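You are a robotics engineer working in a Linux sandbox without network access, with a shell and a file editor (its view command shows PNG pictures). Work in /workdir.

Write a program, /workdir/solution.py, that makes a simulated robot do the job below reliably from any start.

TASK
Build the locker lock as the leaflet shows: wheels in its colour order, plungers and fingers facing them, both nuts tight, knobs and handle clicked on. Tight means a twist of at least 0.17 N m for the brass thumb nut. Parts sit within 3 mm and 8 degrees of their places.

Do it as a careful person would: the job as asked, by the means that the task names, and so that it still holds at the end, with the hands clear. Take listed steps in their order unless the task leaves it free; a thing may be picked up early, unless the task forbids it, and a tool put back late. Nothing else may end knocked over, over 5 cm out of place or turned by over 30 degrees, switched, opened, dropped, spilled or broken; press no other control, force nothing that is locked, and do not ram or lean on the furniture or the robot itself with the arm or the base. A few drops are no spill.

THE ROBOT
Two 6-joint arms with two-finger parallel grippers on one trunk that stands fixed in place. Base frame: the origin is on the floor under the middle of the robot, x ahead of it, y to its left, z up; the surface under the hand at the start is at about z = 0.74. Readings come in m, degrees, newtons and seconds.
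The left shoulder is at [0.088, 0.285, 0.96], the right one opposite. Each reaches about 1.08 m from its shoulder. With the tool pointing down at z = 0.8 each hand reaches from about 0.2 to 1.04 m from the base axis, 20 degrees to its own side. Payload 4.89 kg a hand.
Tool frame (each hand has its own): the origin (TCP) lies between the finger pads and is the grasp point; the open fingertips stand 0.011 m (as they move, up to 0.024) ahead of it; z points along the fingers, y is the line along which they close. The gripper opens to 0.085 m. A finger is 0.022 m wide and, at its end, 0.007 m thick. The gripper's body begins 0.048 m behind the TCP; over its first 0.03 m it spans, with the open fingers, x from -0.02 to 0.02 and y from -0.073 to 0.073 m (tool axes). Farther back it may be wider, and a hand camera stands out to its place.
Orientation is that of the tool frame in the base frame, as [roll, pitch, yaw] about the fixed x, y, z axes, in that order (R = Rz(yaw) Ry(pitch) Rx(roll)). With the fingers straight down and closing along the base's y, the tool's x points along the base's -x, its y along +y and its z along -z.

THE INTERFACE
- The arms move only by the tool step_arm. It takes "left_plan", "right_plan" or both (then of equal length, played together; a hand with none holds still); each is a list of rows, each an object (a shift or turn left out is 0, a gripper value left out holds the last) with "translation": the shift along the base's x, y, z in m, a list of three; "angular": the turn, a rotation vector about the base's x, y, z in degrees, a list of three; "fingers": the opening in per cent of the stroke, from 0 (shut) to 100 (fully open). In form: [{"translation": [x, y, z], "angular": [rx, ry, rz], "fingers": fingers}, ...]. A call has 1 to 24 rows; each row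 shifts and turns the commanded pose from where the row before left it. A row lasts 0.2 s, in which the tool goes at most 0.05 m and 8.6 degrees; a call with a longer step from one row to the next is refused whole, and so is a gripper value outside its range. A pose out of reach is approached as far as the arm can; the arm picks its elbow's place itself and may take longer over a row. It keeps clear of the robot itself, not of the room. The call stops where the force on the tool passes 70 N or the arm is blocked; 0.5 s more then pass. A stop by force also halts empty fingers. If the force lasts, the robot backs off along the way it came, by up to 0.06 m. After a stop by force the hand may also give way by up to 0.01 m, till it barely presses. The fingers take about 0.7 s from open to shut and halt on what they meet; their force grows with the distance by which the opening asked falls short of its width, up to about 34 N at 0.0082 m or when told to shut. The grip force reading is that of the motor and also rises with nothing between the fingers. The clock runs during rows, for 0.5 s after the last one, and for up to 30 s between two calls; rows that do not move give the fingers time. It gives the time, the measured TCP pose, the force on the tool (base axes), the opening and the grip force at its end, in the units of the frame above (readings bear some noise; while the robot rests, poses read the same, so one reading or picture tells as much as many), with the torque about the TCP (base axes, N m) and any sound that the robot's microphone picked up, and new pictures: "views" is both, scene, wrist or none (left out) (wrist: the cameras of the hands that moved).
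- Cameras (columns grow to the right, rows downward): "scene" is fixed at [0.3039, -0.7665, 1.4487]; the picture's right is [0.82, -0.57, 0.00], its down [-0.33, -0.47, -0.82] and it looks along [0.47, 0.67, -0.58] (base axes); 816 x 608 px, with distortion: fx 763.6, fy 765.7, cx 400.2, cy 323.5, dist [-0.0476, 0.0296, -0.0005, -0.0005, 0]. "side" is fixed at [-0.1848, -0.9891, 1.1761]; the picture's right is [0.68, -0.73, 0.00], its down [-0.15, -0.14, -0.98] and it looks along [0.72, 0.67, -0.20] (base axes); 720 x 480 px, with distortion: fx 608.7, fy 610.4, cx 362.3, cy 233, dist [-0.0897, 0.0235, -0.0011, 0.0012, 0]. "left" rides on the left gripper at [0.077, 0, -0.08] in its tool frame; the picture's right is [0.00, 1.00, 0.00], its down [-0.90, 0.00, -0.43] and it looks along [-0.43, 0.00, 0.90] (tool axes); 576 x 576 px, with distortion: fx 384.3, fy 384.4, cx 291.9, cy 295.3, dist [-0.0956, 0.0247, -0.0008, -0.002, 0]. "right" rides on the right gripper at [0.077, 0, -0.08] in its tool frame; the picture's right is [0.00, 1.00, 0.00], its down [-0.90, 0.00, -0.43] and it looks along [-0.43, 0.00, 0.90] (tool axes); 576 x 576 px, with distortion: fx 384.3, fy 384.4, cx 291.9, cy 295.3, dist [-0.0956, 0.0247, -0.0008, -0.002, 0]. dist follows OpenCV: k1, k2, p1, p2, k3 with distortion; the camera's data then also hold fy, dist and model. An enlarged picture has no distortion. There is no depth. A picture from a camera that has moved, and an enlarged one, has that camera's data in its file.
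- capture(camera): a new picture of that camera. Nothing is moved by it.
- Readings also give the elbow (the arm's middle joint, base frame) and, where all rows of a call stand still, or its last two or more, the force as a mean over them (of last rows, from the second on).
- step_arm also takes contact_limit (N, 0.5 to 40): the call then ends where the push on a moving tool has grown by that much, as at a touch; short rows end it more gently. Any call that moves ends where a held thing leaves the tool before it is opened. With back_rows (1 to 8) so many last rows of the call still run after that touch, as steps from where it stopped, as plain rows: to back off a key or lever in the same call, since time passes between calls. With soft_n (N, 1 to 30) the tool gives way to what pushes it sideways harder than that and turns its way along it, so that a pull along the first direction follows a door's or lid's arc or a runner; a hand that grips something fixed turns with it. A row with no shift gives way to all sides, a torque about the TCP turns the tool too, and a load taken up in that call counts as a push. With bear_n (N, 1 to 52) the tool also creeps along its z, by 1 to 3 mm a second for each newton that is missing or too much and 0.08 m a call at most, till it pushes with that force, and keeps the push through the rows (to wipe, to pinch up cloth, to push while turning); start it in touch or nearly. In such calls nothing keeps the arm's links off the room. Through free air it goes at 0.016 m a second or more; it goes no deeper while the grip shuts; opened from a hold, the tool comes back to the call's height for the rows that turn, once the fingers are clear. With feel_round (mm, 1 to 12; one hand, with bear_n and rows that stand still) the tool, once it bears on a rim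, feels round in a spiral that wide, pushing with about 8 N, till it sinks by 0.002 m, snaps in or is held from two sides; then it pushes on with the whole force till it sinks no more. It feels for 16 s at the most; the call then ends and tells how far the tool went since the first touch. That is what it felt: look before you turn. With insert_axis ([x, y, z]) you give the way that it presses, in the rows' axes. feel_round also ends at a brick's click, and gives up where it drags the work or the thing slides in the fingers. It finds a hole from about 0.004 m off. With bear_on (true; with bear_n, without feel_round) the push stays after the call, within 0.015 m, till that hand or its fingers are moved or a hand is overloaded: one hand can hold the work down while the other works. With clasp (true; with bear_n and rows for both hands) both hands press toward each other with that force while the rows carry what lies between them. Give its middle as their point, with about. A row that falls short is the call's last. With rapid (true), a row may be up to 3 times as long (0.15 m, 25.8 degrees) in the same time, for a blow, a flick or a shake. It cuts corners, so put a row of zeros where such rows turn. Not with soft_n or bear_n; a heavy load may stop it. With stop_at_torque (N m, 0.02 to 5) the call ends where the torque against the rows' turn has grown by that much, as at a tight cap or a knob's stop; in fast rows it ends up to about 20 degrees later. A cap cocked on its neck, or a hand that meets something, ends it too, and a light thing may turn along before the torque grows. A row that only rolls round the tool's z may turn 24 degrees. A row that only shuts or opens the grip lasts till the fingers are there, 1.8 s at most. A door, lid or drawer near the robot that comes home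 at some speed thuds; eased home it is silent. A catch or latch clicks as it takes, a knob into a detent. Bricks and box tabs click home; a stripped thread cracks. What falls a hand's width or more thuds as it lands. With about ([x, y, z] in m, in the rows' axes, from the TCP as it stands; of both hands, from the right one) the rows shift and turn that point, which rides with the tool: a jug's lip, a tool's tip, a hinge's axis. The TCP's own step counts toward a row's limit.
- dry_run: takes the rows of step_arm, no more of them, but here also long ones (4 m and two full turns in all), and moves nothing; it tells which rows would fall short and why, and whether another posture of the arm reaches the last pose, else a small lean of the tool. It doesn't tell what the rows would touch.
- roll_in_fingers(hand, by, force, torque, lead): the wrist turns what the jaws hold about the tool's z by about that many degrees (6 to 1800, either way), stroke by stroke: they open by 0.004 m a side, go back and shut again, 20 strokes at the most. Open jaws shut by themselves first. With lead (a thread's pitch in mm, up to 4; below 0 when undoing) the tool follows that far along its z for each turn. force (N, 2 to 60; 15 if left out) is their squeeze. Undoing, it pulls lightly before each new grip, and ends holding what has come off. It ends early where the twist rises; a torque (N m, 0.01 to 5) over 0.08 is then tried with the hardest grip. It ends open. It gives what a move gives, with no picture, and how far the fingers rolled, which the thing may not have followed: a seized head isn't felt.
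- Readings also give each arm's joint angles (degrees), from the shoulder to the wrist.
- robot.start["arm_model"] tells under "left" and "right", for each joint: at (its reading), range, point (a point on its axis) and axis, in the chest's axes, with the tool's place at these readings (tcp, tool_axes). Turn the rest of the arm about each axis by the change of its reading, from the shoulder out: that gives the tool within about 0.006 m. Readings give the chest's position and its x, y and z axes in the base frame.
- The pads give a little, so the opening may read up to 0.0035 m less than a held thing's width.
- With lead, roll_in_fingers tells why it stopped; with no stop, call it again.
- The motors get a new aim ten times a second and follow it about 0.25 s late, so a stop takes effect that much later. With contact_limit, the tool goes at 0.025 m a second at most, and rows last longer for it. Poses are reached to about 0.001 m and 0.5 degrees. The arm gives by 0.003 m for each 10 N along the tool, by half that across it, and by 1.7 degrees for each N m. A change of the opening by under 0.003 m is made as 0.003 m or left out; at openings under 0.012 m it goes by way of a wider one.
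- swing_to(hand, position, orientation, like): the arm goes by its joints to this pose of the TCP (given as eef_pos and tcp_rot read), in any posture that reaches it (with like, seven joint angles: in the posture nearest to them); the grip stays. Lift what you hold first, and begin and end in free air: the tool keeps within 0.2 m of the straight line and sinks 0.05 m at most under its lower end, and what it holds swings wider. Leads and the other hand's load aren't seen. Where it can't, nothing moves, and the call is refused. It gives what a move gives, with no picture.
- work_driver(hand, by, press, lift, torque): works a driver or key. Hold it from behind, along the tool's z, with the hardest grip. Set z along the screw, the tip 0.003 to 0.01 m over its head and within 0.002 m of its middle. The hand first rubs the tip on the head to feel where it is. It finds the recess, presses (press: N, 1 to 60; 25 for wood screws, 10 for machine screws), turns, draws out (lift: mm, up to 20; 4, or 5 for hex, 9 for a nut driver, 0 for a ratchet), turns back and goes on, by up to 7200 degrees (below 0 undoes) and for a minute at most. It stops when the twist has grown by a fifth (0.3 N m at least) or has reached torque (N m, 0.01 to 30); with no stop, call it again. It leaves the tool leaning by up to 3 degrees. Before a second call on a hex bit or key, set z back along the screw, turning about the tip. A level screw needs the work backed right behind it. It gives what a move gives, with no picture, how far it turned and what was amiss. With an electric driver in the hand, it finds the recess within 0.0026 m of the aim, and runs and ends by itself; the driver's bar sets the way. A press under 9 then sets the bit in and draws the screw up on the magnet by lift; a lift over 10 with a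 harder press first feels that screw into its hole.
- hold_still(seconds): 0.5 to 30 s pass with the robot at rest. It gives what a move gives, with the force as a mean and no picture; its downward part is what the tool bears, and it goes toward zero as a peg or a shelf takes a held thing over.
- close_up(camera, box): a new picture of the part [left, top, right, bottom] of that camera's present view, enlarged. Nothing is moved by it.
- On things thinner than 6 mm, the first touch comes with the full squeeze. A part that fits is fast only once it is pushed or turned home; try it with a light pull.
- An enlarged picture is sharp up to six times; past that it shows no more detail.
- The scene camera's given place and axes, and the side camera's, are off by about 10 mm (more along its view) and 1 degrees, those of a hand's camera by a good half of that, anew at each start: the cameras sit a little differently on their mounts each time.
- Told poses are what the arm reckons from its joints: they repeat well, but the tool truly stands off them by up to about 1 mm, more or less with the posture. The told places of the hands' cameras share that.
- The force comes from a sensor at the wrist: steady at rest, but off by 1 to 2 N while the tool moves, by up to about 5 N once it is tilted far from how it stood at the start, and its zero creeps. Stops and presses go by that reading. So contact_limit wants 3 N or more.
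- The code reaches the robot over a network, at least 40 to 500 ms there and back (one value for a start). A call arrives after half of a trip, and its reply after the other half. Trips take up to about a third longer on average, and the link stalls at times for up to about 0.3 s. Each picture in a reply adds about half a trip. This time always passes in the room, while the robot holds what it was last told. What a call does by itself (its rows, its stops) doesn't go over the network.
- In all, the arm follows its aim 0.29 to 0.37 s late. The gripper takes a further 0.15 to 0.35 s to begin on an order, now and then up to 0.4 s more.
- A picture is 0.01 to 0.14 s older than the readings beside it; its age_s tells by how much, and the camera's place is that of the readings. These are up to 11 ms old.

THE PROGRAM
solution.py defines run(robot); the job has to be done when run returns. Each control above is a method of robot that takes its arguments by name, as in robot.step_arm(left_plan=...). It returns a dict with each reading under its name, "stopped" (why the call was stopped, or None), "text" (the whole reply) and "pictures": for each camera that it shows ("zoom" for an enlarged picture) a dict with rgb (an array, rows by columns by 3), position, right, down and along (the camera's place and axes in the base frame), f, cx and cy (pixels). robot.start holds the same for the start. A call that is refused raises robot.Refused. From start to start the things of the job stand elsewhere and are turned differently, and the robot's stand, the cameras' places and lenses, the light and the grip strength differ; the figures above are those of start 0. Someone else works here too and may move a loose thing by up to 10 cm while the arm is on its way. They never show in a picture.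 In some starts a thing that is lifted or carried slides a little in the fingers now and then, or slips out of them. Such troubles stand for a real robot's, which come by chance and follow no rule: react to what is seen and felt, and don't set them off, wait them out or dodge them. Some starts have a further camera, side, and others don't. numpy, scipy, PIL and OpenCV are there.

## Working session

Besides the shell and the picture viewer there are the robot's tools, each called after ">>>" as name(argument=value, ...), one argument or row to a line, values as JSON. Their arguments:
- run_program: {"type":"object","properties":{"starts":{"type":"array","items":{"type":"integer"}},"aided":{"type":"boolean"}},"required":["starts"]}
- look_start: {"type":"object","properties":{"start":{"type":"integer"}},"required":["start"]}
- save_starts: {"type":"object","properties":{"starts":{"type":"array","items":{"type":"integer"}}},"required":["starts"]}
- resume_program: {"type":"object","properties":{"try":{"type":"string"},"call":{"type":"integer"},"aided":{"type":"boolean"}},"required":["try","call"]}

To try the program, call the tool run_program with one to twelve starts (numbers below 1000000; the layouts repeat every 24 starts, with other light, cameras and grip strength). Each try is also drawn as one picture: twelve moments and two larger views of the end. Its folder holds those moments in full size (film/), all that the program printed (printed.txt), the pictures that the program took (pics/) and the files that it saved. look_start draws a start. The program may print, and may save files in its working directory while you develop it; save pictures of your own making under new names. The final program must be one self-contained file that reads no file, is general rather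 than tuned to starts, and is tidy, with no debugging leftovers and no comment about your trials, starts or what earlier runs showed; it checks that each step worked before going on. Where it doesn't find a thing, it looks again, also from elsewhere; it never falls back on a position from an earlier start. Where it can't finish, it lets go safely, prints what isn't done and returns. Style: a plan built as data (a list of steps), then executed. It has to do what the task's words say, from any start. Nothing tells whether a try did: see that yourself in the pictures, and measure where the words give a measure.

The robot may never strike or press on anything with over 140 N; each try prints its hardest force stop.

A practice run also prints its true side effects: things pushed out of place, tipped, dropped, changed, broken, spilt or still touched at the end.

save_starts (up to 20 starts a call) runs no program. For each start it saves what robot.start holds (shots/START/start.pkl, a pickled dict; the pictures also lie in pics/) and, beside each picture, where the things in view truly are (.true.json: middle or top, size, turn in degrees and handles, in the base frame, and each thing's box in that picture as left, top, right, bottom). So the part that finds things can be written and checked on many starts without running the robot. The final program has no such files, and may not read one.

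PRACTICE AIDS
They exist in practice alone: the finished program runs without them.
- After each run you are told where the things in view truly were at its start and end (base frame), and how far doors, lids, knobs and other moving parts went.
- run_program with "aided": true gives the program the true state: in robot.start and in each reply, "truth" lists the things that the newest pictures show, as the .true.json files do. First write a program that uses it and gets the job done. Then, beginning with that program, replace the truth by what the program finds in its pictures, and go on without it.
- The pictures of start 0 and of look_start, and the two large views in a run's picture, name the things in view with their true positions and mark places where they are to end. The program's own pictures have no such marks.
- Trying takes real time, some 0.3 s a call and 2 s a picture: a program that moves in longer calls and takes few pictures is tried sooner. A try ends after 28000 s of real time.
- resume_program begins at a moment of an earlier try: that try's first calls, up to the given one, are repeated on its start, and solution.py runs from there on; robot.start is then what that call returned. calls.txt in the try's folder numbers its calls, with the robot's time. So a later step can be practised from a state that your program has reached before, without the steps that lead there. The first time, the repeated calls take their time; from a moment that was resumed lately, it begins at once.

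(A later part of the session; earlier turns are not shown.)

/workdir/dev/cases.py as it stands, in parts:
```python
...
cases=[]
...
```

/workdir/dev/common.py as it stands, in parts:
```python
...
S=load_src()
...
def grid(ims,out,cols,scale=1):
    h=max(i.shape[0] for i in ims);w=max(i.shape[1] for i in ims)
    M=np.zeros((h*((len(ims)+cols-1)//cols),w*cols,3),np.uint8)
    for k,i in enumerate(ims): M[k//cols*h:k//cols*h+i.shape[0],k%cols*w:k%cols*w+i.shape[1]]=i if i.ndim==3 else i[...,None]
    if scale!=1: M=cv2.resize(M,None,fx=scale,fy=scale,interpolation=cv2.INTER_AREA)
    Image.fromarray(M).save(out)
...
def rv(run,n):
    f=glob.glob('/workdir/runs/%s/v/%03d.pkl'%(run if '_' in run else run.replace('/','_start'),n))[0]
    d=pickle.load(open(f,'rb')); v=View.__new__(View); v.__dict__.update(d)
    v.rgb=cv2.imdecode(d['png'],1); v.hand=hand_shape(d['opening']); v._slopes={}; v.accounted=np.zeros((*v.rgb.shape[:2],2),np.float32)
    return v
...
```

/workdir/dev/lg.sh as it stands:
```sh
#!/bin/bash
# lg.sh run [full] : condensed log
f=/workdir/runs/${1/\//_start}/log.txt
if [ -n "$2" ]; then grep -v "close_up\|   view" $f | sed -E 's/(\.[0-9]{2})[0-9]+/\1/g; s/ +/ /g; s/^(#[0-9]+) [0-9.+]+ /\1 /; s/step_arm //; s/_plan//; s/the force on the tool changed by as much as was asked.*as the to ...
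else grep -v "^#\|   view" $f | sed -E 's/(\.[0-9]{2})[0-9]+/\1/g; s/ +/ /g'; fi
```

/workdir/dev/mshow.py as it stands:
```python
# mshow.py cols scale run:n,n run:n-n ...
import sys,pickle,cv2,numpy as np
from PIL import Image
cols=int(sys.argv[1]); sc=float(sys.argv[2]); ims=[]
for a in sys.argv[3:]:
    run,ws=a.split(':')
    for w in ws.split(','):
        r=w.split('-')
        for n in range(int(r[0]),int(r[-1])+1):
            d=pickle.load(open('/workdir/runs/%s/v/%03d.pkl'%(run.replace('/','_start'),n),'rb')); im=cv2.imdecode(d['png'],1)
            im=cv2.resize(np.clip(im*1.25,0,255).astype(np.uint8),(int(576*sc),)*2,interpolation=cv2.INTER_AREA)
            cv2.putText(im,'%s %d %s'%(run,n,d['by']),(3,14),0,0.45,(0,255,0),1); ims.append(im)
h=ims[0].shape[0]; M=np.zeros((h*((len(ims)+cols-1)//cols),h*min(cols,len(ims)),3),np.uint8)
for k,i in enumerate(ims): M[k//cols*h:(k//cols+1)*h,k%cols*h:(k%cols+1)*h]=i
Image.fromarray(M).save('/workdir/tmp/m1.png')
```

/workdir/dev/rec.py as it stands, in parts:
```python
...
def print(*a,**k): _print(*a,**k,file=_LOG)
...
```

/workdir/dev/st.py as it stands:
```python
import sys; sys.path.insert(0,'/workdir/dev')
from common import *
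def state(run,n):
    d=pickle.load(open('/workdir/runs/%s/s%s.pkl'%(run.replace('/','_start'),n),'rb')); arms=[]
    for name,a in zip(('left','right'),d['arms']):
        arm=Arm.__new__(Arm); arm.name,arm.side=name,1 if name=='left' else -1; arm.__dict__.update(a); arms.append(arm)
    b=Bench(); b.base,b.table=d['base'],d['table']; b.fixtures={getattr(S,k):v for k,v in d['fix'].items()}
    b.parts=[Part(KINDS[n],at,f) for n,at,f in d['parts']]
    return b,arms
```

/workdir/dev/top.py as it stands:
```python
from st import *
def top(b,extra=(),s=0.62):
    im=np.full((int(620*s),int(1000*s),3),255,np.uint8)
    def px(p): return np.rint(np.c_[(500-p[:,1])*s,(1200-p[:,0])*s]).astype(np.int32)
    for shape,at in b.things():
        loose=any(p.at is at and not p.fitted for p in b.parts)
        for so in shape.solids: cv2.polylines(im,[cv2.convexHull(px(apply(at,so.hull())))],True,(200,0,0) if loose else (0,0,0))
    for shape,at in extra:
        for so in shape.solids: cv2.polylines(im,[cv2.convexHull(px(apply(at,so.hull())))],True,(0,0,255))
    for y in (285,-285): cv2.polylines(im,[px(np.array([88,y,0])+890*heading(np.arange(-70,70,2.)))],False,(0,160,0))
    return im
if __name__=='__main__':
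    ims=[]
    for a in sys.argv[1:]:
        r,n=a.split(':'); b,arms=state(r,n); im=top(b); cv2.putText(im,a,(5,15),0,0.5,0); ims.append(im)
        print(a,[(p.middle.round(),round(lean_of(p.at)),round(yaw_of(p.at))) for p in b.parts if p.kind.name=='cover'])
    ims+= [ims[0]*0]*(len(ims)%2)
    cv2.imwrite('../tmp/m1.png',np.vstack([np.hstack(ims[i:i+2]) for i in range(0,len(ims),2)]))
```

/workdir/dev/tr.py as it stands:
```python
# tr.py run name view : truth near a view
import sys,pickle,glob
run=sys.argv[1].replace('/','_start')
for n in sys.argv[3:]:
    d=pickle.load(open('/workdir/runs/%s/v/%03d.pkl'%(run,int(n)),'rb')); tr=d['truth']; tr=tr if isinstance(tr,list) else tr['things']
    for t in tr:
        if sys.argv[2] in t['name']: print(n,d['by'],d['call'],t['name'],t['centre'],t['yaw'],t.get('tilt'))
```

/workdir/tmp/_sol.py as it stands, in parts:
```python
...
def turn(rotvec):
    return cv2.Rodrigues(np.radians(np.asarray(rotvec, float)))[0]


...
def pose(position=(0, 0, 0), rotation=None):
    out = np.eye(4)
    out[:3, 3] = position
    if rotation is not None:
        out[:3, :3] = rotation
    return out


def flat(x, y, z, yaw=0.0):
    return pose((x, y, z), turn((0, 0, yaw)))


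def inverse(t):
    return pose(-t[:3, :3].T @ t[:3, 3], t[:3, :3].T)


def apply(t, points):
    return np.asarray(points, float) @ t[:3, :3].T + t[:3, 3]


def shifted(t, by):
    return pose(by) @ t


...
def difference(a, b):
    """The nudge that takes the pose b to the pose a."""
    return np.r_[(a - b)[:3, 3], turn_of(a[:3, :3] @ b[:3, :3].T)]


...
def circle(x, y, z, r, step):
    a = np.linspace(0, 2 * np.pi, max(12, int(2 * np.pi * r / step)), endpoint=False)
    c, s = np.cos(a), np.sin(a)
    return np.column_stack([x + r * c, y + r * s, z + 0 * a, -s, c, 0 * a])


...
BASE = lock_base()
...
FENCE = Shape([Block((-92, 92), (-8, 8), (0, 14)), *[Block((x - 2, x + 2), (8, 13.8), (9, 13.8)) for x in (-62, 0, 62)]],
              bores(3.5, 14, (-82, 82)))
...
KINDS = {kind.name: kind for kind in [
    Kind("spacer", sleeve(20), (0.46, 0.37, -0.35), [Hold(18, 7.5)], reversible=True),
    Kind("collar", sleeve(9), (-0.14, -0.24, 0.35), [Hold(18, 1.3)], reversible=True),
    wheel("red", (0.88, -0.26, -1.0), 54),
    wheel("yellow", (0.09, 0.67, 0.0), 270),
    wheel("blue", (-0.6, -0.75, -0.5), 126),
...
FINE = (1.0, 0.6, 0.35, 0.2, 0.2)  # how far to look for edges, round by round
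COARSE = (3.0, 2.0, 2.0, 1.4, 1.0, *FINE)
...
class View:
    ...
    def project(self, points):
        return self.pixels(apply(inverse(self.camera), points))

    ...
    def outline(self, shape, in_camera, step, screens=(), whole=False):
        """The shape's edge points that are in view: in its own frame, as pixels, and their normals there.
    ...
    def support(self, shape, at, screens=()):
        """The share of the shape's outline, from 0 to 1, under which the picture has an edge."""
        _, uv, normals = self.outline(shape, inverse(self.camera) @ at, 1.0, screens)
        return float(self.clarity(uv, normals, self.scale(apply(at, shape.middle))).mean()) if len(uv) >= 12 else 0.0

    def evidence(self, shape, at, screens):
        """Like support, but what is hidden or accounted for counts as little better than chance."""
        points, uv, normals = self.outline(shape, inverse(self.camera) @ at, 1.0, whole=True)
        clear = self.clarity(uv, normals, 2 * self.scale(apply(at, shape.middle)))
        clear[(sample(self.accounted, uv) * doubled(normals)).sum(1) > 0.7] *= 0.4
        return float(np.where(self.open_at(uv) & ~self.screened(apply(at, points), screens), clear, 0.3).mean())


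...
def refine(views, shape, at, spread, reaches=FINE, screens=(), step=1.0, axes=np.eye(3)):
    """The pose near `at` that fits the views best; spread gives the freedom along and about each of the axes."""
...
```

```bash
cd /workdir; cat src/c_vision.py
```

```text
# ---------------------------------------------------------------- fitting shapes to pictures

EDGE = 0.12  # the contrast, in log brightness, from which an edge counts as clear
FINE = (1.0, 0.6, 0.35, 0.2, 0.2)  # how far to look for edges, round by round
COARSE = (3.0, 2.0, 2.0, 1.4, 1.0, *FINE)


def camera_pose(picture):
    axes = np.column_stack([picture["right"], picture["down"], picture["along"]])
    return pose(1000 * np.asarray(picture["position"]), Rotation.from_matrix(axes).as_matrix())


class View:
    """An enlarged picture of a hand camera.

    `tool` and `camera` are the poses that it was taken from, `doubt` is how far the latter may be off.
    """

    def __init__(self, picture, tool, camera, doubt, opening):
        self.rgb = np.ascontiguousarray(picture["rgb"][..., :3], np.uint8)
        self.k = np.array([[picture["f"], 0, picture["cx"]], [0, picture["f"], picture["cy"]], [0, 0, 1.0]])
        self.tool, self.camera, self.doubt = tool, camera, doubt
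        self.hand = hand_shape(opening)
        self.accounted = np.zeros((*self.rgb.shape[:2], 2), np.float32)
        self._slopes = {}

    def pixels(self, in_camera):
        q = in_camera @ self.k.T
        return q[..., :2] / np.maximum(q[..., 2:], 1.0)

    def project(self, points):
        return self.pixels(apply(inverse(self.camera), points))

    def trace(self, points, directions):
        """The pixels of points on edges that run in these directions, and the edges' normals in the picture."""
        uv = self.project(points)
        along = self.project(points + 0.05 * directions) - uv
        return uv, along[..., ::-1] * (1, -1) / (np.linalg.norm(along, axis=-1, keepdims=True) + 1e-9)

    def on_level(self, uv, z):
        """Where the rays of these pixels meet the level z."""
        uv = np.asarray(uv, float)
        rays = np.concatenate([uv, np.ones_like(uv[..., :1])], -1) @ (self.camera[:3, :3] @ np.linalg.inv(self.k)).T
        return self.camera[:3, 3] + rays * (z - self.camera[2, 3]) / np.minimum(rays[..., 2:], -1e-3)

    def scale(self, point):
        """Pixels to the millimetre at a point."""
        return self.k[0, 0] / max(apply(inverse(self.camera), point)[2], 20.0)

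    def shows(self, uv, border=3):
        size = np.array(self.rgb.shape[1::-1])
        return ((uv > border) & (uv < size - 1 - border)).all(-1)

    def shadow(self, things, margin):
        """A mask of the pixels that the (shape, pose) pairs cover."""
        mask = np.zeros(self.rgb.shape[:2], np.uint8)
        for shape, at in things:
            for s in shape.solids:
                hull = apply(inverse(self.camera) @ at, s.hull(margin))
                if hull[:, 2].max() > 5:
                    hull[:, 2] = np.maximum(hull[:, 2], 10)
                    cv2.fillConvexPoly(mask, cv2.convexHull(self.pixels(hull).astype(np.int32)), 1)
        return mask

    def open_at(self, uv):
        """Which pixels are in the picture and clear of the hand."""
        return self.shows(uv, 6) & (sample(self.shadow([(self.hand, self.tool)], self.doubt), uv) == 0)

    def screened(self, points, screens, margin=0.8):
        """Which points any of the (shape, pose) pairs keeps from view."""
        hidden = np.zeros(len(points), bool)
        for shape, at in screens:
            back = inverse(at)
            hidden |= shape.hides(apply(back, points), apply(back, self.camera[:3, 3]), margin)
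        return hidden

    def colours(self, points):
        return sample(self.rgb, self.project(points)).astype(float)

    def slopes(self, blur):
        """Contrast across columns and across rows, for each colour, at this blur in pixels."""
        if blur not in self._slopes:
            soft = cv2.GaussianBlur(np.log(self.rgb.astype(np.float32) + 25), (0, 0), blur)
            gain = 2.5 * np.hypot(blur, 0.8) / 8
            self._slopes[blur] = (gain * cv2.Sobel(soft, -1, 1, 0), gain * cv2.Sobel(soft, -1, 0, 1))
        return self._slopes[blur]

    def contrast(self, uv, normals, blur):
        gx, gy = self.slopes(blur)
        return np.linalg.norm(sample(gx, uv) * normals[..., :1] + sample(gy, uv) * normals[..., 1:], axis=-1)

    def outline(self, shape, in_camera, step, screens=(), whole=False):
        """The shape's edge points that are in view: in its own frame, as pixels, and their normals there.

        With whole, those outside the picture or behind the hand are kept.
        """
        eye = inverse(in_camera)[:3, 3]
        edges = shape.edges(eye, step)
        if not whole:
            edges = edges[self.shows(self.pixels(apply(in_camera, edges[:, :3])))]
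            screens = screens if shape is PADS else [*screens, (self.hand, self.tool)]
        edges = edges[~shape.hides(edges[:, :3], eye)]
        at = self.camera @ in_camera
        edges = edges[~self.screened(apply(at, edges[:, :3]), screens)]
        return edges[:, :3], *self.trace(apply(at, edges[:, :3]), edges[:, 3:] @ at[:3, :3].T)

    def account_for(self, things, radius):
        """Notes, for the pixels within a radius of the edges of these (shape, pose) pairs, which way those edges run."""
        sums = np.zeros(self.rgb.shape, np.float32)
        for n, (shape, at) in enumerate(things):
            _, uv, normals = self.outline(shape, inverse(self.camera) @ at, 0.5, things[:n] + things[n + 1:])
            sums[tuple(np.rint(uv).astype(int).T[::-1])] = np.column_stack([doubled(normals), np.ones(len(uv))])
        sums = cv2.filter2D(sums, -1, disc(int(np.ceil(radius))))
        self.accounted = sums[..., :2] / np.maximum(sums[..., 2:], 1)

    def clarity(self, uv, normals, scale):
        """From 0 to 1, how plainly the picture has an edge at each outline point."""
        spots = uv[:, None] + np.linspace(-1, 1, 5)[:, None] * max(1.0, 0.25 * scale) * normals[:, None]
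        across = self.contrast(spots, normals[:, None], 1.0)
        along = self.contrast(spots, normals[:, None, ::-1] * (1, -1), 1.0)
        return np.clip(((across - 1.5 * along).max(1) - 0.04) / EDGE, 0, 1)

    def support(self, shape, at, screens=()):
        """The share of the shape's outline, from 0 to 1, under which the picture has an edge."""
        _, uv, normals = self.outline(shape, inverse(self.camera) @ at, 1.0, screens)
        return float(self.clarity(uv, normals, self.scale(apply(at, shape.middle))).mean()) if len(uv) >= 12 else 0.0

    def evidence(self, shape, at, screens):
        """Like support, but what is hidden or accounted for counts as little better than chance."""
        points, uv, normals = self.outline(shape, inverse(self.camera) @ at, 1.0, whole=True)
        clear = self.clarity(uv, normals, 2 * self.scale(apply(at, shape.middle)))
        clear[(sample(self.accounted, uv) * doubled(normals)).sum(1) > 0.7] *= 0.4
        return float(np.where(self.open_at(uv) & ~self.screened(apply(at, points), screens), clear, 0.3).mean())


def doubled(directions):
    """Each direction at twice its angle, so that opposite ones agree."""
    return heading(2 * bearing(directions))[..., :2]


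def disc(radius):
    return cv2.getStructuringElement(cv2.MORPH_ELLIPSE, (2 * radius + 1,) * 2)


def sample(image, uv):
    spots = np.asarray(uv, np.float32).reshape(-1, 2)
    rows = np.pad(spots, ((0, -len(spots) % 256 + 256), (0, 0))).reshape(-1, 256, 2)
    out = cv2.remap(image, rows, None, cv2.INTER_LINEAR, borderMode=cv2.BORDER_REPLICATE)
    return out.reshape(-1, *image.shape[2:])[:len(spots)].reshape(*np.shape(uv)[:-1], *image.shape[2:])


def nearest_edges(view, uv, normals, reach):
    """For each outline point: how far along its normal the likeliest edge lies, and how clear that is."""
    blur = 1.0 if reach < 5 else 2.0
    steps = np.linspace(-2 * reach, 2 * reach, 2 * int(3 * reach / blur) + 3)
    c = view.contrast(uv[:, None] + steps[:, None] * normals[:, None], normals[:, None], blur)
    before, here, after = c[:, :-2], c[:, 1:-1], c[:, 2:]
    merit = (here >= before) * (here > after) * here ** 2 / (here ** 2 + EDGE ** 2)
    best = np.arange(len(c)), (merit * np.exp(-0.5 * (steps[1:-1] / reach) ** 2)).argmax(1)
    between = 0.5 * (after - before)[best] / np.maximum((2 * here - before - after)[best], 1e-6)
    return steps[best[1] + 1] + np.clip(between, -1, 1) * (steps[1] - steps[0]), merit[best]


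def fit(sights, placed, spread, reaches):
    """Finds the unknowns x that lay outlines on their edges.

    sights: (view, shape, step, screens) each. placed(x): each shape's pose in its view's camera.
    spread: how far each unknown may be from zero. reaches: how far to look for edges, round by round.
    """
    spread = np.asarray(spread, float)
    x, free = np.zeros(len(spread)), np.flatnonzero(spread)
    for reach in reaches:
        poses = placed(x)
        trials = [placed(x + 0.01 * np.eye(len(x))[i]) for i in free]
        parts = []
        for n, (view, shape, step, screens) in enumerate(sights):
            points, uv, normals = view.outline(shape, poses[n], step, screens)
            if len(points) >= 8:
                pixels = max(1.2, reach * view.k[0, 0] / np.median(apply(poses[n], points)[:, 2]))
                off, clear = nearest_edges(view, uv, normals, pixels)
                moves = [((view.pixels(apply(t[n], points)) - uv) * normals).sum(1) / 0.01 for t in trials]
                parts.append(np.column_stack([clear, np.column_stack([off, *moves]) / pixels]))
        if not parts:
            break
        table = np.vstack(parts)
        clear, off, moves = table[:, 0], table[:, 1], table[:, 2:]
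        change = np.zeros(len(free))
        for width in (1.5, 0.8, 0.5, 0.5):
            weighted = moves.T * clear / (1 + ((off - moves @ change) / width) ** 2)
            change = np.linalg.solve(weighted @ moves + np.diag(spread[free] ** -2),
                                     weighted @ off - x[free] * spread[free] ** -2)
        x[free] += change
    return x


def refine(views, shape, at, spread, reaches=FINE, screens=(), step=1.0, axes=np.eye(3)):
    """The pose near `at` that fits the views best; spread gives the freedom along and about each of the axes."""
    def moved(x):
        return nudged(at, (x.reshape(2, 3) @ axes).ravel())

    backs = [inverse(view.camera) for view in views]
    return moved(fit([(view, shape, step, screens) for view in views], lambda x: backs @ moved(x), spread, reaches))


def top_view(view, image, middle, half, cell, z):
    """The image laid on the level z round a point: columns along the base's x, rows along its y."""
    ticks = (np.arange(2 * half + 1) - half) * cell
    points = np.dstack([*np.meshgrid(middle[0] + ticks, middle[1] + ticks), np.full((len(ticks),) * 2, z)])
    uv = view.project(points)
    return sample(image, uv), uv


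def matches(view, shape, poses, span, cell):
    """For each of the poses, a map of how well it matches when it is slid over the level by up to span."""
    middle = apply(poses[0], shape.middle)
    soft = cv2.GaussianBlur(np.log(view.rgb.astype(np.float32) + 25), (0, 0), max(0.6, 0.7 * cell * view.scale(middle)))
    outlines = []
    for at in poses:
        _, uv, normals = view.outline(shape, inverse(view.camera) @ at, 1.5 * cell, whole=True)
        spots = view.on_level(uv, middle[2])
        along = view.on_level(uv + normals[:, ::-1] * (1, -1), middle[2]) - spots
        outlines.append((np.rint((spots - middle)[:, :2] / cell).astype(int), doubled(along)))
    size = min(max(np.abs(spots).max(initial=1) for spots, _ in outlines), int(3 * shape.radius / cell))
    level, uv = top_view(view, soft, middle, size + int(np.ceil(span / cell)), cell, middle[2])
    gx, gy = 0.3 * cv2.Sobel(level, -1, 1, 0), 0.3 * cv2.Sobel(level, -1, 0, 1)
    xx, yy, xy = (gx * gx).sum(2), (gy * gy).sum(2), (gx * gy).sum(2)
    counts = view.open_at(uv) * (1 - 0.7 * np.linalg.norm(sample(view.accounted, uv), axis=-1))
    grain = (np.dstack([yy - xx, -2 * xy]) * (counts / (xx + yy + EDGE ** 2))[..., None]).astype(np.float32)
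    for spots, directions in outlines:
        template = np.zeros((2 * size + 1, 2 * size + 1, 2), np.float32)
        columns, rows = (np.clip(spots, -size, size) + size).T
        np.add.at(template, (rows, columns), directions)
        yield cv2.matchTemplate(grain, template, cv2.TM_CCORR) / max(len(spots), 10)


def peak(match, cell):
    """The height of a map's peak, and its shift from the map's middle."""
    _, height, _, spot = cv2.minMaxLoc(match)
    return height, np.r_[(np.array(spot) - len(match) // 2) * cell, 0]


def search(view, shape, poses, span, cell):
    """Slides each of the poses over the level to where it matches best, and ranks them as (match, pose)."""
    peaks = [peak(match, cell) for match in matches(view, shape, poses, span, cell)]
    return sorted([(match, shifted(at, shift)) for at, (match, shift) in zip(poses, peaks)], key=lambda item: -item[0])
```

```bash
cd /workdir/dev; python3 tr.py 024/82 fence 105 106 111 117; python3 mshow.py 3 0.72 024/82:105,108-111,117; grep -n "view .* by examine" ../runs/024_start78/log.txt | head -9 | awk '{printf "%s ",$3}'; cd ..; dev/lg.sh 024/82 f | awk '/MOVE fence/{f=1} f' | grep -v " try " | grep -A6 "^MOVE" | grep "MOVE\|contact_limit\|confirm" | cut -c1-170 | head -40
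```

```text
105 confirm 274 brass fence bar [1.098, 0.389, 0.747] -74.0 0
106 haunts 283 brass fence bar [1.097, 0.37, 0.747] -32.0 0
111 confirm 294 brass fence bar [1.097, 0.37, 0.747] -32.0 0
117 confirm 310 brass fence bar [1.096, 0.371, 0.747] -32.0 0
95 96 97 116 117 118 122 123 124 MOVE fence left 20.22 None 41.99 62.62 
 confirm fence 0.91 [-1.13 0.31 0. 0. 0. -0. ] False
#275 {left: 16 contact_limit: 6} t=578.8 [1092.5 373.1 766.7] [-179.8 -42.1 -29.4] F[-1.5 -5.1 -1.0] M[0.48 -0.22 0.48] w63.4/0.1 
MOVE fence left 33.88 None 138.0 24 rough
 confirm fence 0.87 [-0.39 0.19 0. 0. 0. 0. ] False
#295 {left: 16 contact_limit: 6} t=638.7 [1090.1 370.8 777.5] [-179.9 -41.9 -31.5] F[-0.7 -4.9 -1.5] M[0.41 -0.25 0.43] w23.7/0.0 stopped in row 13 (left hand): touch
MOVE fence left 34.87 None 138.0 24 rough
 confirm fence 0.83 [-0.28 0.43 0. 0. 0. 0. ] False
#311 {left: 16 contact_limit: 6} t=691.1 [1090.1 371.3 776.7] [-179.7 -41.9 -31.6] F[-0.6 -4.5 -0.9] M[0.43 -0.1 0.39] w24.3/0.0 stopped in row 13 (left hand): touch
MOVE fence left 35.47 None 138.0 24 rough
 confirm fence 0.84 [-0.28 0.22 0. 0. 0. 0. ] False
#327 {left: 17 contact_limit: 6} t=745.2 [1089.5 369.1 778.0] [179.7 -42.2 -31.5] F[-1.3 -5.3 -0.4] M[0.53 -0.13 0.47] w23.7/0.2 stopped in row 14 (left hand): touch
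MOVE fence left 35.19 None 138.0 24 rough
 confirm fence 0.83 [-0.47 0.27 0. 0. 0. 0. ] False
#343 {left: 17 contact_limit: 6} t=799.3 [1093.4 367.4 772.7] [179.8 -41.9 -31.2] F[-0.9 -5.4 -1.0] M[0.52 -0.14 0.47] w24.3/0.1 stopped in row 15 (left hand): touch
MOVE fence left 34.35 None 138.0 24 rough
 confirm fence 0.84 [-0.26 0.23 0. 0. 0. 0. ] False
#359 {left: 17 contact_limit: 6} t=854.0 [1095.0 365.5 769.7] [-179.7 -42.0 -31.5] F[-0.4 -5.3 0.5] M[0.5 -0.15 0.45] w24.3/0.2 
#361 {left: 3 contact_limit: 15} t=857.3 [1095.0 365.3 783.4] [-179.8 -41.9 -31.5] F[-1.6 -5.4 -4.4] M[0.5 -0.27 0.51] w16.0/39.9 
MOVE fence left 6.75 None 57.20 29 rough
 confirm fence 0.67 [-0.64 -1.16 0. 0. 0. 0. ] False
#371 {left: 17 contact_limit: 6} t=887.6 [715.9 335.9 840.6] [-180.0 -49.7 -164.9] F[-0.3 0.4 3.4] M[0.04 -0.35 0.14] w29.4/0.4 
#373 {left: 3 contact_limit: 15} t=890.7 [715.6 335.7 855.3] [-180.0 -49.7 -165.0] F[-1.2 1.2 -0.2] M[-0.04 -0.4 0.19] w25.3/40.2 
MOVE fence left 28.09 None 90.00 22 rough
 confirm fence 0.84 [-0.13 0.28 0. 0. 0. 0. ] False
#394 {left: 18 contact_limit: 6} t=962.1 [676.1 280.3 766.8] [179.8 -50.2 119.6] F[2.1 3.5 -0.5] M[-0.29 0.15 0.4] w22.4/0.0 
#396 {left: 3 contact_limit: 15} t=965.2 [675.9 280.4 781.7] [179.9 -50.1 119.5] F[1.9 3.2 -4.3] M[-0.26 0.15 0.37] w14.1/39.9 
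MOVE fence left 6.72 None 72.0 24 rough
 confirm fence 0.89 [-1.1 -1.41 0. 0. 0. 0. ] False
#406 {left: 18 contact_limit: 6} t=995.1 [587.8 350.0 883.8] [-179.9 18.3 120.1] F[-0.6 -2.8 0.8] M[0.42 -0.04 0.1] w23.7/0.1 
#408 {left: 3 contact_limit: 15} t=998.5 [587.5 349.8 898.7] [-179.9 18.2 120.1] F[-0.8 -2.0 -3.8] M[0.3 -0.07 0.06] w16.0/39.6 
MOVE fence left 4.07 seat 18.0 26.0 
 confirm fence 0.53 [ 0.23 -0.99 0. 0. 0. 0. ] False
#419 {left: 17 contact_limit: 6} t=1027.3 [537.5 306.5 792.5] [179.9 -42.0 -59.6] F[-2.3 -4.6 1.6] M[0.62 -0.09 0.42] w26.2/0.0 
```

View /workdir/tmp/m1.png

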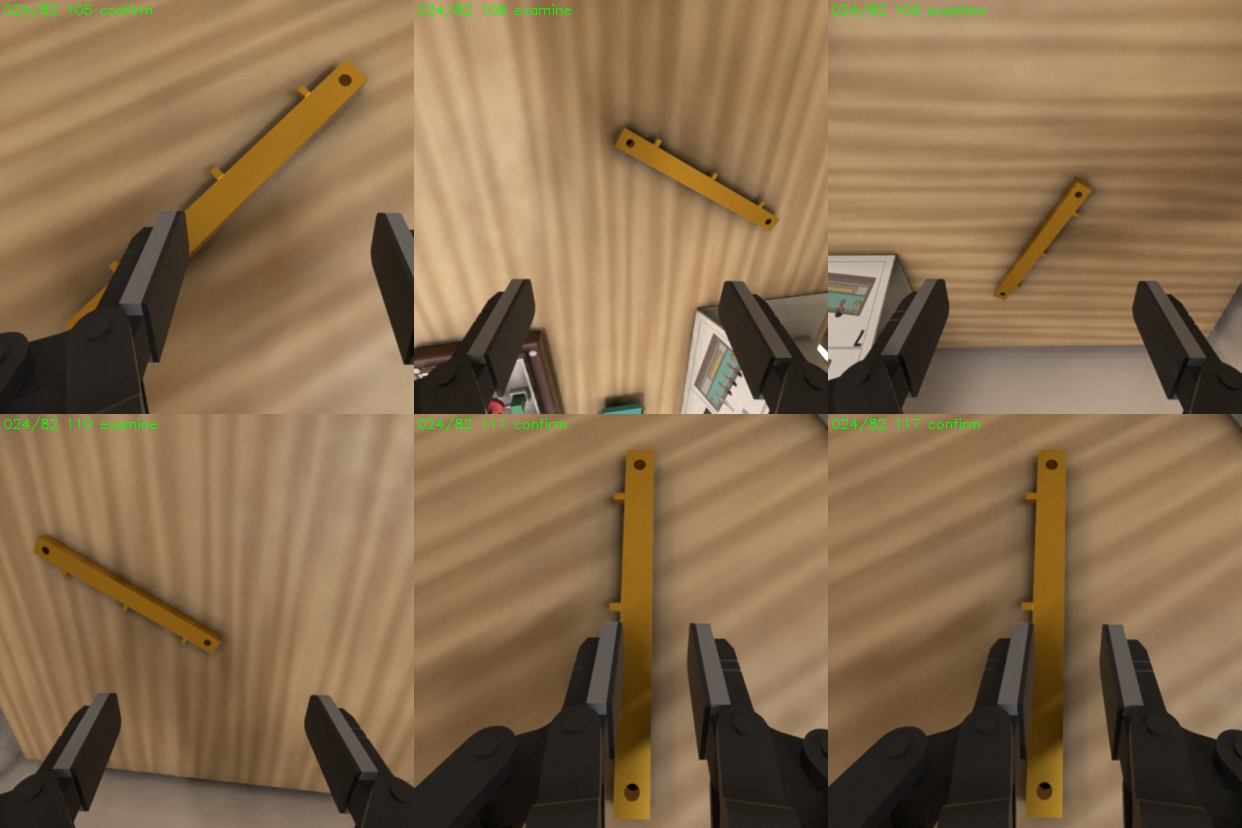

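```bash
cd /workdir/dev; export OMP_NUM_THREADS=1; sed -n 30,80p common.py; cat cases.py | head -40; cat bl.py
```

```text
    A=np.zeros((3,3));b=np.zeros(3)
    for v,uv in obs:
        o=v.camera[:3,3]; d=v.camera[:3,:3]@np.linalg.inv(v.k)@[uv[0],uv[1],1]; d/=np.linalg.norm(d)
        M=np.eye(3)-np.outer(d,d);A+=M;b+=M@o
    return np.linalg.solve(A,b)
def rv(run,n):
    f=glob.glob('/workdir/runs/%s/v/%03d.pkl'%(run if '_' in run else run.replace('/','_start'),n))[0]
    d=pickle.load(open(f,'rb')); v=View.__new__(View); v.__dict__.update(d)
    v.rgb=cv2.imdecode(d['png'],1); v.hand=hand_shape(d['opening']); v._slopes={}; v.accounted=np.zeros((*v.rgb.shape[:2],2),np.float32)
    return v
def truth(s):
    return json.load(open('/workdir/shots/%d/pics/000_scene.true.json'%(s%24)))['things']
# collects all examine cases of the given runs into tmp/cases.pkl
import sys,re; sys.path.insert(0,'/workdir/dev')
from st import *
cases=[]
for d in sorted(sum((glob.glob('/workdir/runs/%s_start*'%r) for r in sys.argv[1:]),[])):
    run=os.path.basename(d); sts=sorted((pickle.load(open(f,'rb'))['call'],os.path.basename(f)[1:-4]) for f in glob.glob(d+'/s*.pkl'))
    vs=[];call=0
    for l in open(d+'/log.txt'):
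        if l.startswith('#'): call=int(l[1:].split()[0])
        m=re.match(r'   view (\d+) by examine',l)
        if m: vs.append(int(m.group(1)))
        m=re.match(r'  examine ([a-z ]+) \[(.*?)\] (\d+) (\S+) \[(.*?)\] (\S+)',l)
        if m:
            st=[n for c,n in sts if c<=call][-1]
            v=rv(run,vs[-2]); spot=np.array(m.group(2).split(),float)
            key=m.group(1).split()[-1]
            tr=[t for t in (v.truth or []) if key in t['name'].lower() and (key!='wheel' or m.group(1).split()[0] in t['name'])]
            cases.append(dict(run=run,views=vs[-3:],kind=m.group(1),spot=spot,span=int(m.group(3)),ev=float(m.group(4)),mid=np.array(m.group(5).split(),float),lean=float(m.group(6)),state=st,truth=tr))
pickle.dump(cases,open('/workdir/tmp/cases.pkl','wb')); print(len(cases)); print(cases[0]['truth'], cases[30]['truth'])
# locate benchmark: bl.py ids... ; env V=1 verbose, draws tmp/m1.png when P=1
import sys,time,builtins; sys.path.insert(0,'/workdir/dev')
from st import *
if not os.environ.get('V'): S.print=lambda *a,**k:None
cs=pickle.load(open('/workdir/tmp/cases.pkl','rb')); ims=[]
for i in map(int,sys.argv[1:]):
    c=cs[i]; b,arms=state(c['run'],c['state']); k=KINDS[c['kind']]
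    b.parts=[p for p in b.parts if p.fitted or p.kind is not k]
    V=[rv(c['run'],n) for n in c['views']]; t0=time.time()
    e,at=locate(V,k,c['spot'],c['span'],b.things()); mid=apply(at,k.shape.middle)
    ts=[t for t in c['truth'] if 'centre' in t]
    t=min(ts,key=lambda t:np.linalg.norm(1000*np.array(t['centre'])-mid)) if ts else dict(centre=[0,0,0],tilt=None)
    print(i,c['run'],c['kind'],c['span'],'was %.2f/%d now %.2f'%(c['ev'],c['lean'],e),mid.round(),'err %.1f'%np.linalg.norm(1000*np.array(t['centre'])-mid),'lean',round(lean_of(at)),t['tilt'],'%.0fs'%(time.time()-t0),flush=True)
    ims+=[draw(v,[(k.shape,at)]) for v in V]
if os.environ.get('P'): grid(ims,'/workdir/tmp/m1.png',3,0.7)
```

```bash
cd /workdir/dev; export OMP_NUM_THREADS=1; python3 - <<'E'
from common import *
k=KINDS['fence']; ims=[]
V=[rv('024/82',n) for n in (108,109,110)]
at=flat(1096.14,370.94,747,-32)@pose(-FENCE.middle)
inv=at@pose((0,0,14),turn((0,180,0)))
print([(round(v.evidence(FENCE,at,[]),3),round(v.evidence(FENCE,inv,[]),3)) for v in V])
for v in V:
    for x in (-62,0,62):
        c=v.project(apply(at,(x,9,7))); z=7; h=24
        u0,v0=(c-h).astype(int)
        im=cv2.resize(np.clip(v.rgb[v0:v0+2*h,u0:u0+2*h]*1.3,0,255).astype(np.uint8),None,fx=z,fy=z,interpolation=cv2.INTER_CUBIC)
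        for a,col in ((at,(0,255,0)),(inv,(255,0,255))):
            _,uv,n=v.outline(FENCE,inverse(v.camera)@a,1.0)
            for p in (uv-(u0,v0)+0.5)*z: cv2.circle(im,tuple(p.astype(int)),1,col,-1)
        ims.append(im)
grid(ims,'../tmp/m1.png',3)
E
```

```text
[(0.836, 0.812), (0.864, 0.878), (0.899, 0.937)]
```

View /workdir/tmp/m1.png

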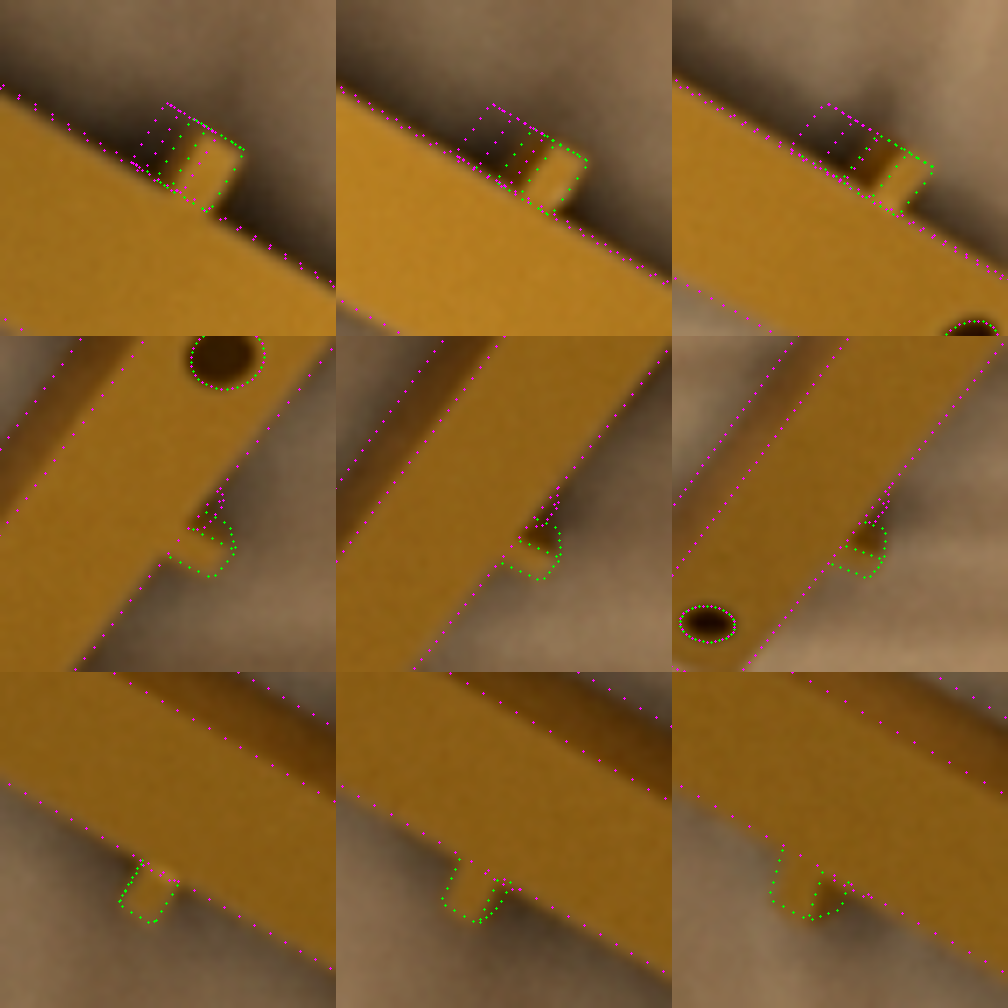

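```bash
cd /workdir; dev/lg.sh 024/79 f | awk '/MOVE nut/{f=1} f' | grep -v " try \|ring" | awk '{print} /SETBACK/{exit}' | tail -16 | cut -c1-330; awk '/MOVE nut/{f=1} f&&/view/{printf "%s:%s ", $2,$4; if(++n>22) exit}' runs/024_start79/log.txt; echo; grep -h -B8 "^  left" runs/02[014]_start*/log.txt | grep -A7 "screwed" | grep "^  left" | awk '{print substr($NF,1,4)}' | sort | tr '\n' ' '
```

```text
 lowered [ 0.61 -0.46 11.96 0.16 -0.03 -0.1 ] [0.4 0.1 1.3] 2
#474 {right: 3 contact_limit: 12} t=1096.0 [850.3 -166.4 826.2] [179.7 0.1 -165.2] F[0.2 0.0 -0.2] M[-0.01 0.05 0.01] w23.9/23.7 
#475 {right: 5 contact_limit: 10} t=1097.8 [850.4 -168.0 818.9] [179.8 -0.1 -165.2] F[-3.3 -3.9 2.2] M[-0.09 0.14 0.01] w23.9/23.6 
 lowered [-0.37 -1.46 5.56 0.01 0.14 -0.1 ] [-3.3 -3.9 2.2] 3
#476 roll_in_fingers {hand: right by: 1800 torque: 0.26 lead: 1.0} t=1163.2 [849.5 -168.1 815.9] [179.7 0.7 35.6] F[-0.1 0.2 0.6] M[-0.04 0.02 -0.01] w36.1/0.1 fingers rolled: 1060.0 | strokes: 7
 screwed False 5.0 2.57
#478 roll_in_fingers {hand: right by: 1800 torque: 0.26 lead: 1.0} t=1226.6 [850.1 -168.0 814.2] [-179.8 0.9 35.8] F[0.4 0.1 0.0] M[-0.02 0.06 -0.02] w36.1/0.1 fingers rolled: 900.0 | strokes: 6
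 screwed False 2.5 0.87
#480 roll_in_fingers {hand: right by: 1800 torque: 0.26 lead: 1.0} t=1263.6 [849.6 -168.2 814.1] [-179.9 -0.5 -163.4] F[-0.2 -0.1 0.2] M[0.01 -0.01 -0.01] w35.3/0.0 fingers rolled: 247.0 | strokes: 4 | stopped: the twist at the wrist rose to the torque asked for
 screwed True 0.0 0.75
#482 {right: 1} t=1264.8 [849.6 -168.3 814.1] [-179.9 -0.5 -163.4] F[-0.2 0.1 0.3] M[-0.03 -0.01 -0.01] w35.3/0.0 
#483 {right: 1} t=1265.7 [849.6 -168.2 814.1] [-179.9 -0.5 -163.4] F[-0.1 0.1 0.3] M[-0.02 0.02 -0.01] w35.3/0.0 
#484 {right: 6} t=1267.7 [850.0 -168.1 879.3] [-179.9 -0.5 -163.4] F[0.0 0.0 -0.2] M[-0.01 0.02 -0.02] w35.3/0.0 
 left [-0.45 -2.4 0. 0. 0. 0. ] 0.96
#486 {right: 6} t=1269.9 [850.0 -167.7 919.5] [-179.9 -0.5 -163.4] F[-0.3 0.3 -0.5] M[-0.06 -0.02 -0.03] w35.3/0.0 
SETBACK the nut is not where it was left
182:confirm 183:take 184:has_slid 185:true_arm 186:screw 187:screw 188:screw 189:inspect 190:confirm 191:take 192:has_slid 193:true_arm 194:screw 195:screw 196:screw 197:inspect 198:haunts 199:haunts 200:examine 201:examine 202:examine 203:confirm 204:confirm 
0.92 0.92 0.92 0.93 0.93 0.93 0.93 0.93 0.93 0.94 0.94 0.94 0.94 0.94 0.95 0.95 0.95 0.95 0.95 0.96 0.96 0.96 0.96 0.96 0.96 0.96 0.96 0.96 0.96 0.96 0.96 0.97 0.97 0.97 0.97 0.97 0.97 0.97 0.97 0.97 0.97 0.98 0.98 0.98 0.98 0.98 0.99 
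```

```bash
cd /workdir; dev/lg.sh 024/79 | awk '/MOVE nut/{f=1} f' | grep -v " try \|ring" | awk '{print} /SETBACK/{exit}' | cut -c1-130; dev/lg.sh 024/79 | grep "calibration"; echo; for f in runs/02[014]_start*/log.txt; do awk -v n=${f:5:12} '/^MOVE/{k=$2} k=="nut"&&/^  base/{gsub(/[][]/," "); printf "%s(%.1f %.1f %.2f) ", (c++?"":n " "),$2,$3,$4} k=="nut"&&/^  left/{gsub(/[][]/," "); printf "L(%.1f %.1f) ", $2,$3} END{if(c)print ""}' $f; done | cut -c1-150; cd dev; python3 mshow.py 3 0.72 024/79:185,193,197
```

```text
MOVE nut left 1.04e-06 screw 0.0 33.8 
 confirm nut 0.93 [-0.33 -0.36 0. 0. 0. 0. ] False
 taken 23.59 0.94 [0.07 0.09 0. 0. 0. 0. ] False
 held 23.59 0.94 0.91
 base [0.82 0.12] 0.87
 aimed [-0.41 0.16 14.1 -0.02 0.06 -0.22]
 lowered [-0.72 -0.48 6.3 -0.12 0.08 -0.21] [-0.9 -1.1 2.2] 0
 screwed False 5.0 3.00
 screwed False 2.5 1.60
 screwed True 0.0 0.51
 left [-0.6 -0.3 0. 0. 0. 0. ] 0.98
MOVE nut right 3.09e-06 screw 0.0 33.8 
 confirm nut 0.90 [-0.7 -1.97 0. 0. 0. 0. ] False
 taken 23.90 0.93 [0.44 0.1 0. 0. 0. 0. ] False
 held 23.90 0.93 0.93
 base [0.51 2.05] 0.73
 aimed [-0.14 0.32 13.57 0.16 -0.03 -0.1 ]
 lowered [ 0.06 0.32 12.17 0.16 -0.03 -0.1 ] [ 0.6 -0.1 1.2] 0
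 lowered [ 0.16 0.42 11.87 0.16 -0.03 -0.1 ] [0.5 0.2 1.3] 1
 lowered [ 0.61 -0.46 11.96 0.16 -0.03 -0.1 ] [0.4 0.1 1.3] 2
 lowered [-0.37 -1.46 5.56 0.01 0.14 -0.1 ] [-3.3 -3.9 2.2] 3
 screwed False 5.0 2.57
 screwed False 2.5 0.87
 screwed True 0.0 0.75
 left [-0.45 -2.4 0. 0. 0. 0. ] 0.96
SETBACK the nut is not where it was left
right calibration [-5.31 -2.44 3.11 -0.31 0.1 -0.18 0.67 -5.34 -0.58 0.19 -0.14 0.01]
left calibration [-0.85 3.43 -6.78 -0.21 0.14 0.15 -0.22 -0.56 -0.67 0.03 -0.23 0. ]

020_start108 (1.3 0.5 0.89) L(-0.9 0.3) (0.3 1.5 0.79) L(-0.1 -1.0) 
020_start109 (1.0 0.8 0.92) L(-0.4 -0.1) (0.6 -0.4 0.89) L(-0.7 0.3) 
020_start110 (1.2 0.6 0.85) L(-0.1 0.2) (-0.5 0.9 0.77) L(0.7 1.0) 
020_start111 (0.4 1.2 0.90) L(-0.6 0.5) (-0.5 0.1 0.70) L(0.4 0.6) 
020_start112 (0.6 0.1 0.87) L(-0.0 0.3) (0.5 -0.2 0.79) L(-0.2 0.4) 
020_start113 (-0.3 0.3 0.84) L(1.0 0.2) (0.8 -0.5 0.77) L(-0.5 0.4) 
020_start114 (-0.5 0.2 0.89) L(1.1 0.2) (0.1 0.1 0.75) L(0.9 0.5) 
020_start115 (-0.3 0.4 0.85) L(0.9 -0.3) (0.7 -0.0 0.81) L(-0.5 0.7) 
020_start116 (0.1 0.1 0.93) L(0.5 -0.1) (-0.5 0.5 0.84) L(-0.1 0.1) 
020_start117 (0.5 0.8 0.88) L(1.1 -0.0) (0.2 0.2 0.78) (0.2 0.1 0.78) (-0.1 -0.1 0.76) (-0.1 -0.3 0.78) (0.3 0.2 0.75) (-0.3 -0.1 0.77) (0.0 0.3 0.77)
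020_start119 (0.6 0.6 0.89) L(-0.3 0.2) (0.6 -0.4 0.82) L(-0.3 0.4) 
021_start48/ (1.4 0.6 0.87) L(-0.1 0.1) (-0.1 0.9 0.73) L(0.4 0.3) 
021_start49/ (0.6 0.1 0.84) L(-0.1 0.3) (0.8 0.2 0.68) L(-0.3 0.2) 
021_start53/ (0.8 -0.2 0.90) 
021_start54/ (0.3 0.7 0.87) L(-0.3 -0.1) (0.7 -0.3 0.68) L(-0.4 0.7) 
021_start56/ (-0.5 0.8 0.85) L(0.4 0.0) (0.6 0.4 0.81) L(-0.2 0.6) 
024_start72/ (0.5 0.2 0.87) L(-0.1 -0.0) (-0.4 -0.5 0.77) L(0.6 0.5) 
024_start73/ (0.8 0.6 0.84) L(-0.6 0.6) (0.6 0.4 0.74) L(-0.1 0.4) 
024_start74/ (1.1 0.2 0.85) L(-0.2 0.3) (1.0 -0.2 0.68) L(-0.2 0.5) 
024_start75/ (1.0 0.2 0.89) L(-0.5 0.4) (-0.1 -0.3 0.74) L(-0.0 0.3) 
024_start76/ (0.4 0.4 0.82) L(0.0 0.5) (1.1 -0.5 0.76) L(0.1 0.3) 
024_start79/ (0.8 0.1 0.87) L(-0.6 -0.3) (0.5 2.0 0.74) L(-0.5 -2.4) 
024_start80/ (1.2 -0.1 0.88) L(0.2 0.3) (-0.2 -0.7 0.76) L(0.6 -0.2) 
024_start81/ (0.4 0.1 0.90) L(0.5 -0.1) (0.6 -0.5 0.80) L(-0.1 0.5) 
024_start83/ (0.8 0.1 0.89) L(-0.3 0.1) (1.3 -0.7 0.77) L(-0.5 0.4) 
```

View /workdir/tmp/m1.png

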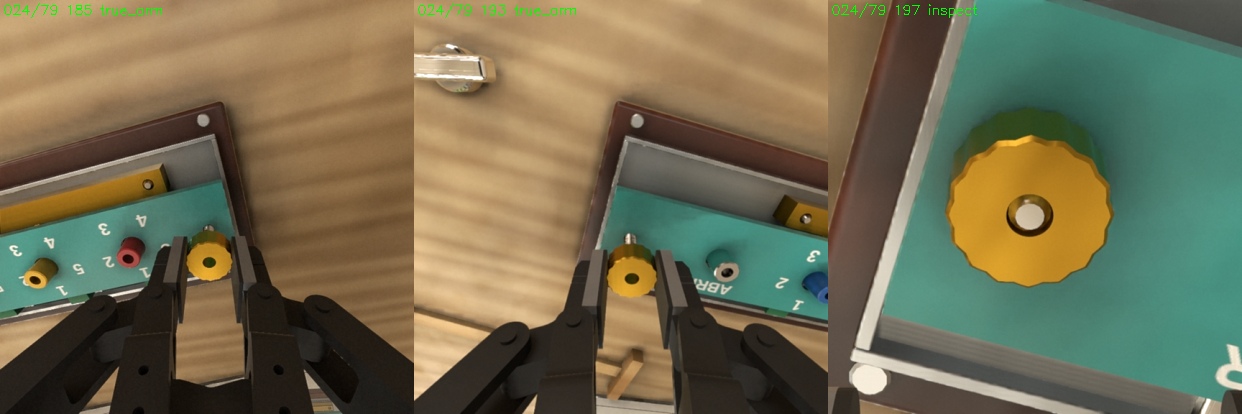

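```bash
cd /workdir/dev; export OMP_NUM_THREADS=1; python3 - <<'E'
from st import *
import time
b,arms=state('024/79',16); v=rv('024/79',193)
scr=[(p.kind.shape,p.at) for p in b.parts if p.fitted]
for dy in (-3,-2,-1,0,1,2,3):
    t=time.time()
    at=refine([v],BASE,shifted(b.base,(0,dy,0)),(3,3,0,0,0,0),COARSE[2:],scr,1.5); t1=time.time()-t
    a2=refine([v],BASE,shifted(b.base,(0,dy,0)),(3,3,0,0,0,0),FINE,scr,1.5)
    print(dy,difference(at,b.base)[:2],round(v.support(BASE,at,scr),3),difference(a2,b.base)[:2],round(v.support(BASE,a2,scr),3),round(t1,2))
E
python3 cases.py 018 019 020 021 024 | head -1; python3 - <<'E'
from st import *
S.print=lambda *a,**k:None
cs=pickle.load(open('/workdir/tmp/cases.pkl','rb'))
print([(i,c['run'][:3]+'/'+c['run'][9:],round(c['ev'],2),round(c['lean']),[t.get('tilt') for t in c['truth']]) for i,c in enumerate(cs) if c['kind']=='fence' and c['ev']>0.5])
E
python3 top.py 024/78:14x 024/78:14
```

```text
-3 [ 0.49 -1.14] 0.614 [ 0.51 -1.44] 0.614 0.16
-2 [ 0.49 -1.14] 0.614 [ 0.49 -1.15] 0.613 0.14
-1 [ 0.49 -1.14] 0.614 [ 0.49 -1.14] 0.614 0.14
0 [ 0.49 -1.15] 0.613 [ 0.49 -1.12] 0.614 0.14
1 [0.51 2.05] 0.675 [0.51 2.05] 0.675 0.14
2 [0.51 2.05] 0.675 [0.51 2.05] 0.675 0.14
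3 [0.51 2.05] 0.675 [0.51 2.05] 0.675 0.14
348
[(0, '018/13', 0.91, 0, [0]), (1, '018/13', 0.93, 0, [0]), (2, '018/13', 0.92, 0, [0]), (3, '019/23', 0.76, 180, [180]), (4, '019/23', 0.91, 180, [180]), (5, '019/23', 0.89, 0, [0]), (16, '020/114', 0.82, 0, []), (17, '020/114', 0.86, 0, []), (142, '021/51', 0.71, 3, [0]), (143, '021/51', 0.72, 0, [0]), (156, '021/52', 0.9, 0, [0]), (157, '021/52', 0.9, 57, [56]), (158, '021/52', 0.9, 0, [0]), (172, '021/54', 0.87, 0, [0]), (220, '021/56', 0.84, 90, [90]), (221, '021/56', 0.9, 0, [0]), (237, '021/58', 0.89, 0, [0]), (249, '024/72', 0.89, 0, [0]), (308, '024/78', 0.91, 180, [0]), (309, '024/78', 0.88, 0, [0]), (340, '024/82', 0.88, 180, [0]), (341, '024/82', 0.87, 180, [0]), (342, '024/82', 0.88, 180, [0]), (343, '024/82', 0.87, 180, [0]), (344, '024/82', 0.87, 180, [0]), (345, '024/82', 0.85, 90, [90])]
024/78:14x [(array([1043., -116.,  743.]), 0, -93)]
024/78:14 [(array([ 985., -203.,  757.]), 0, -83)]
```

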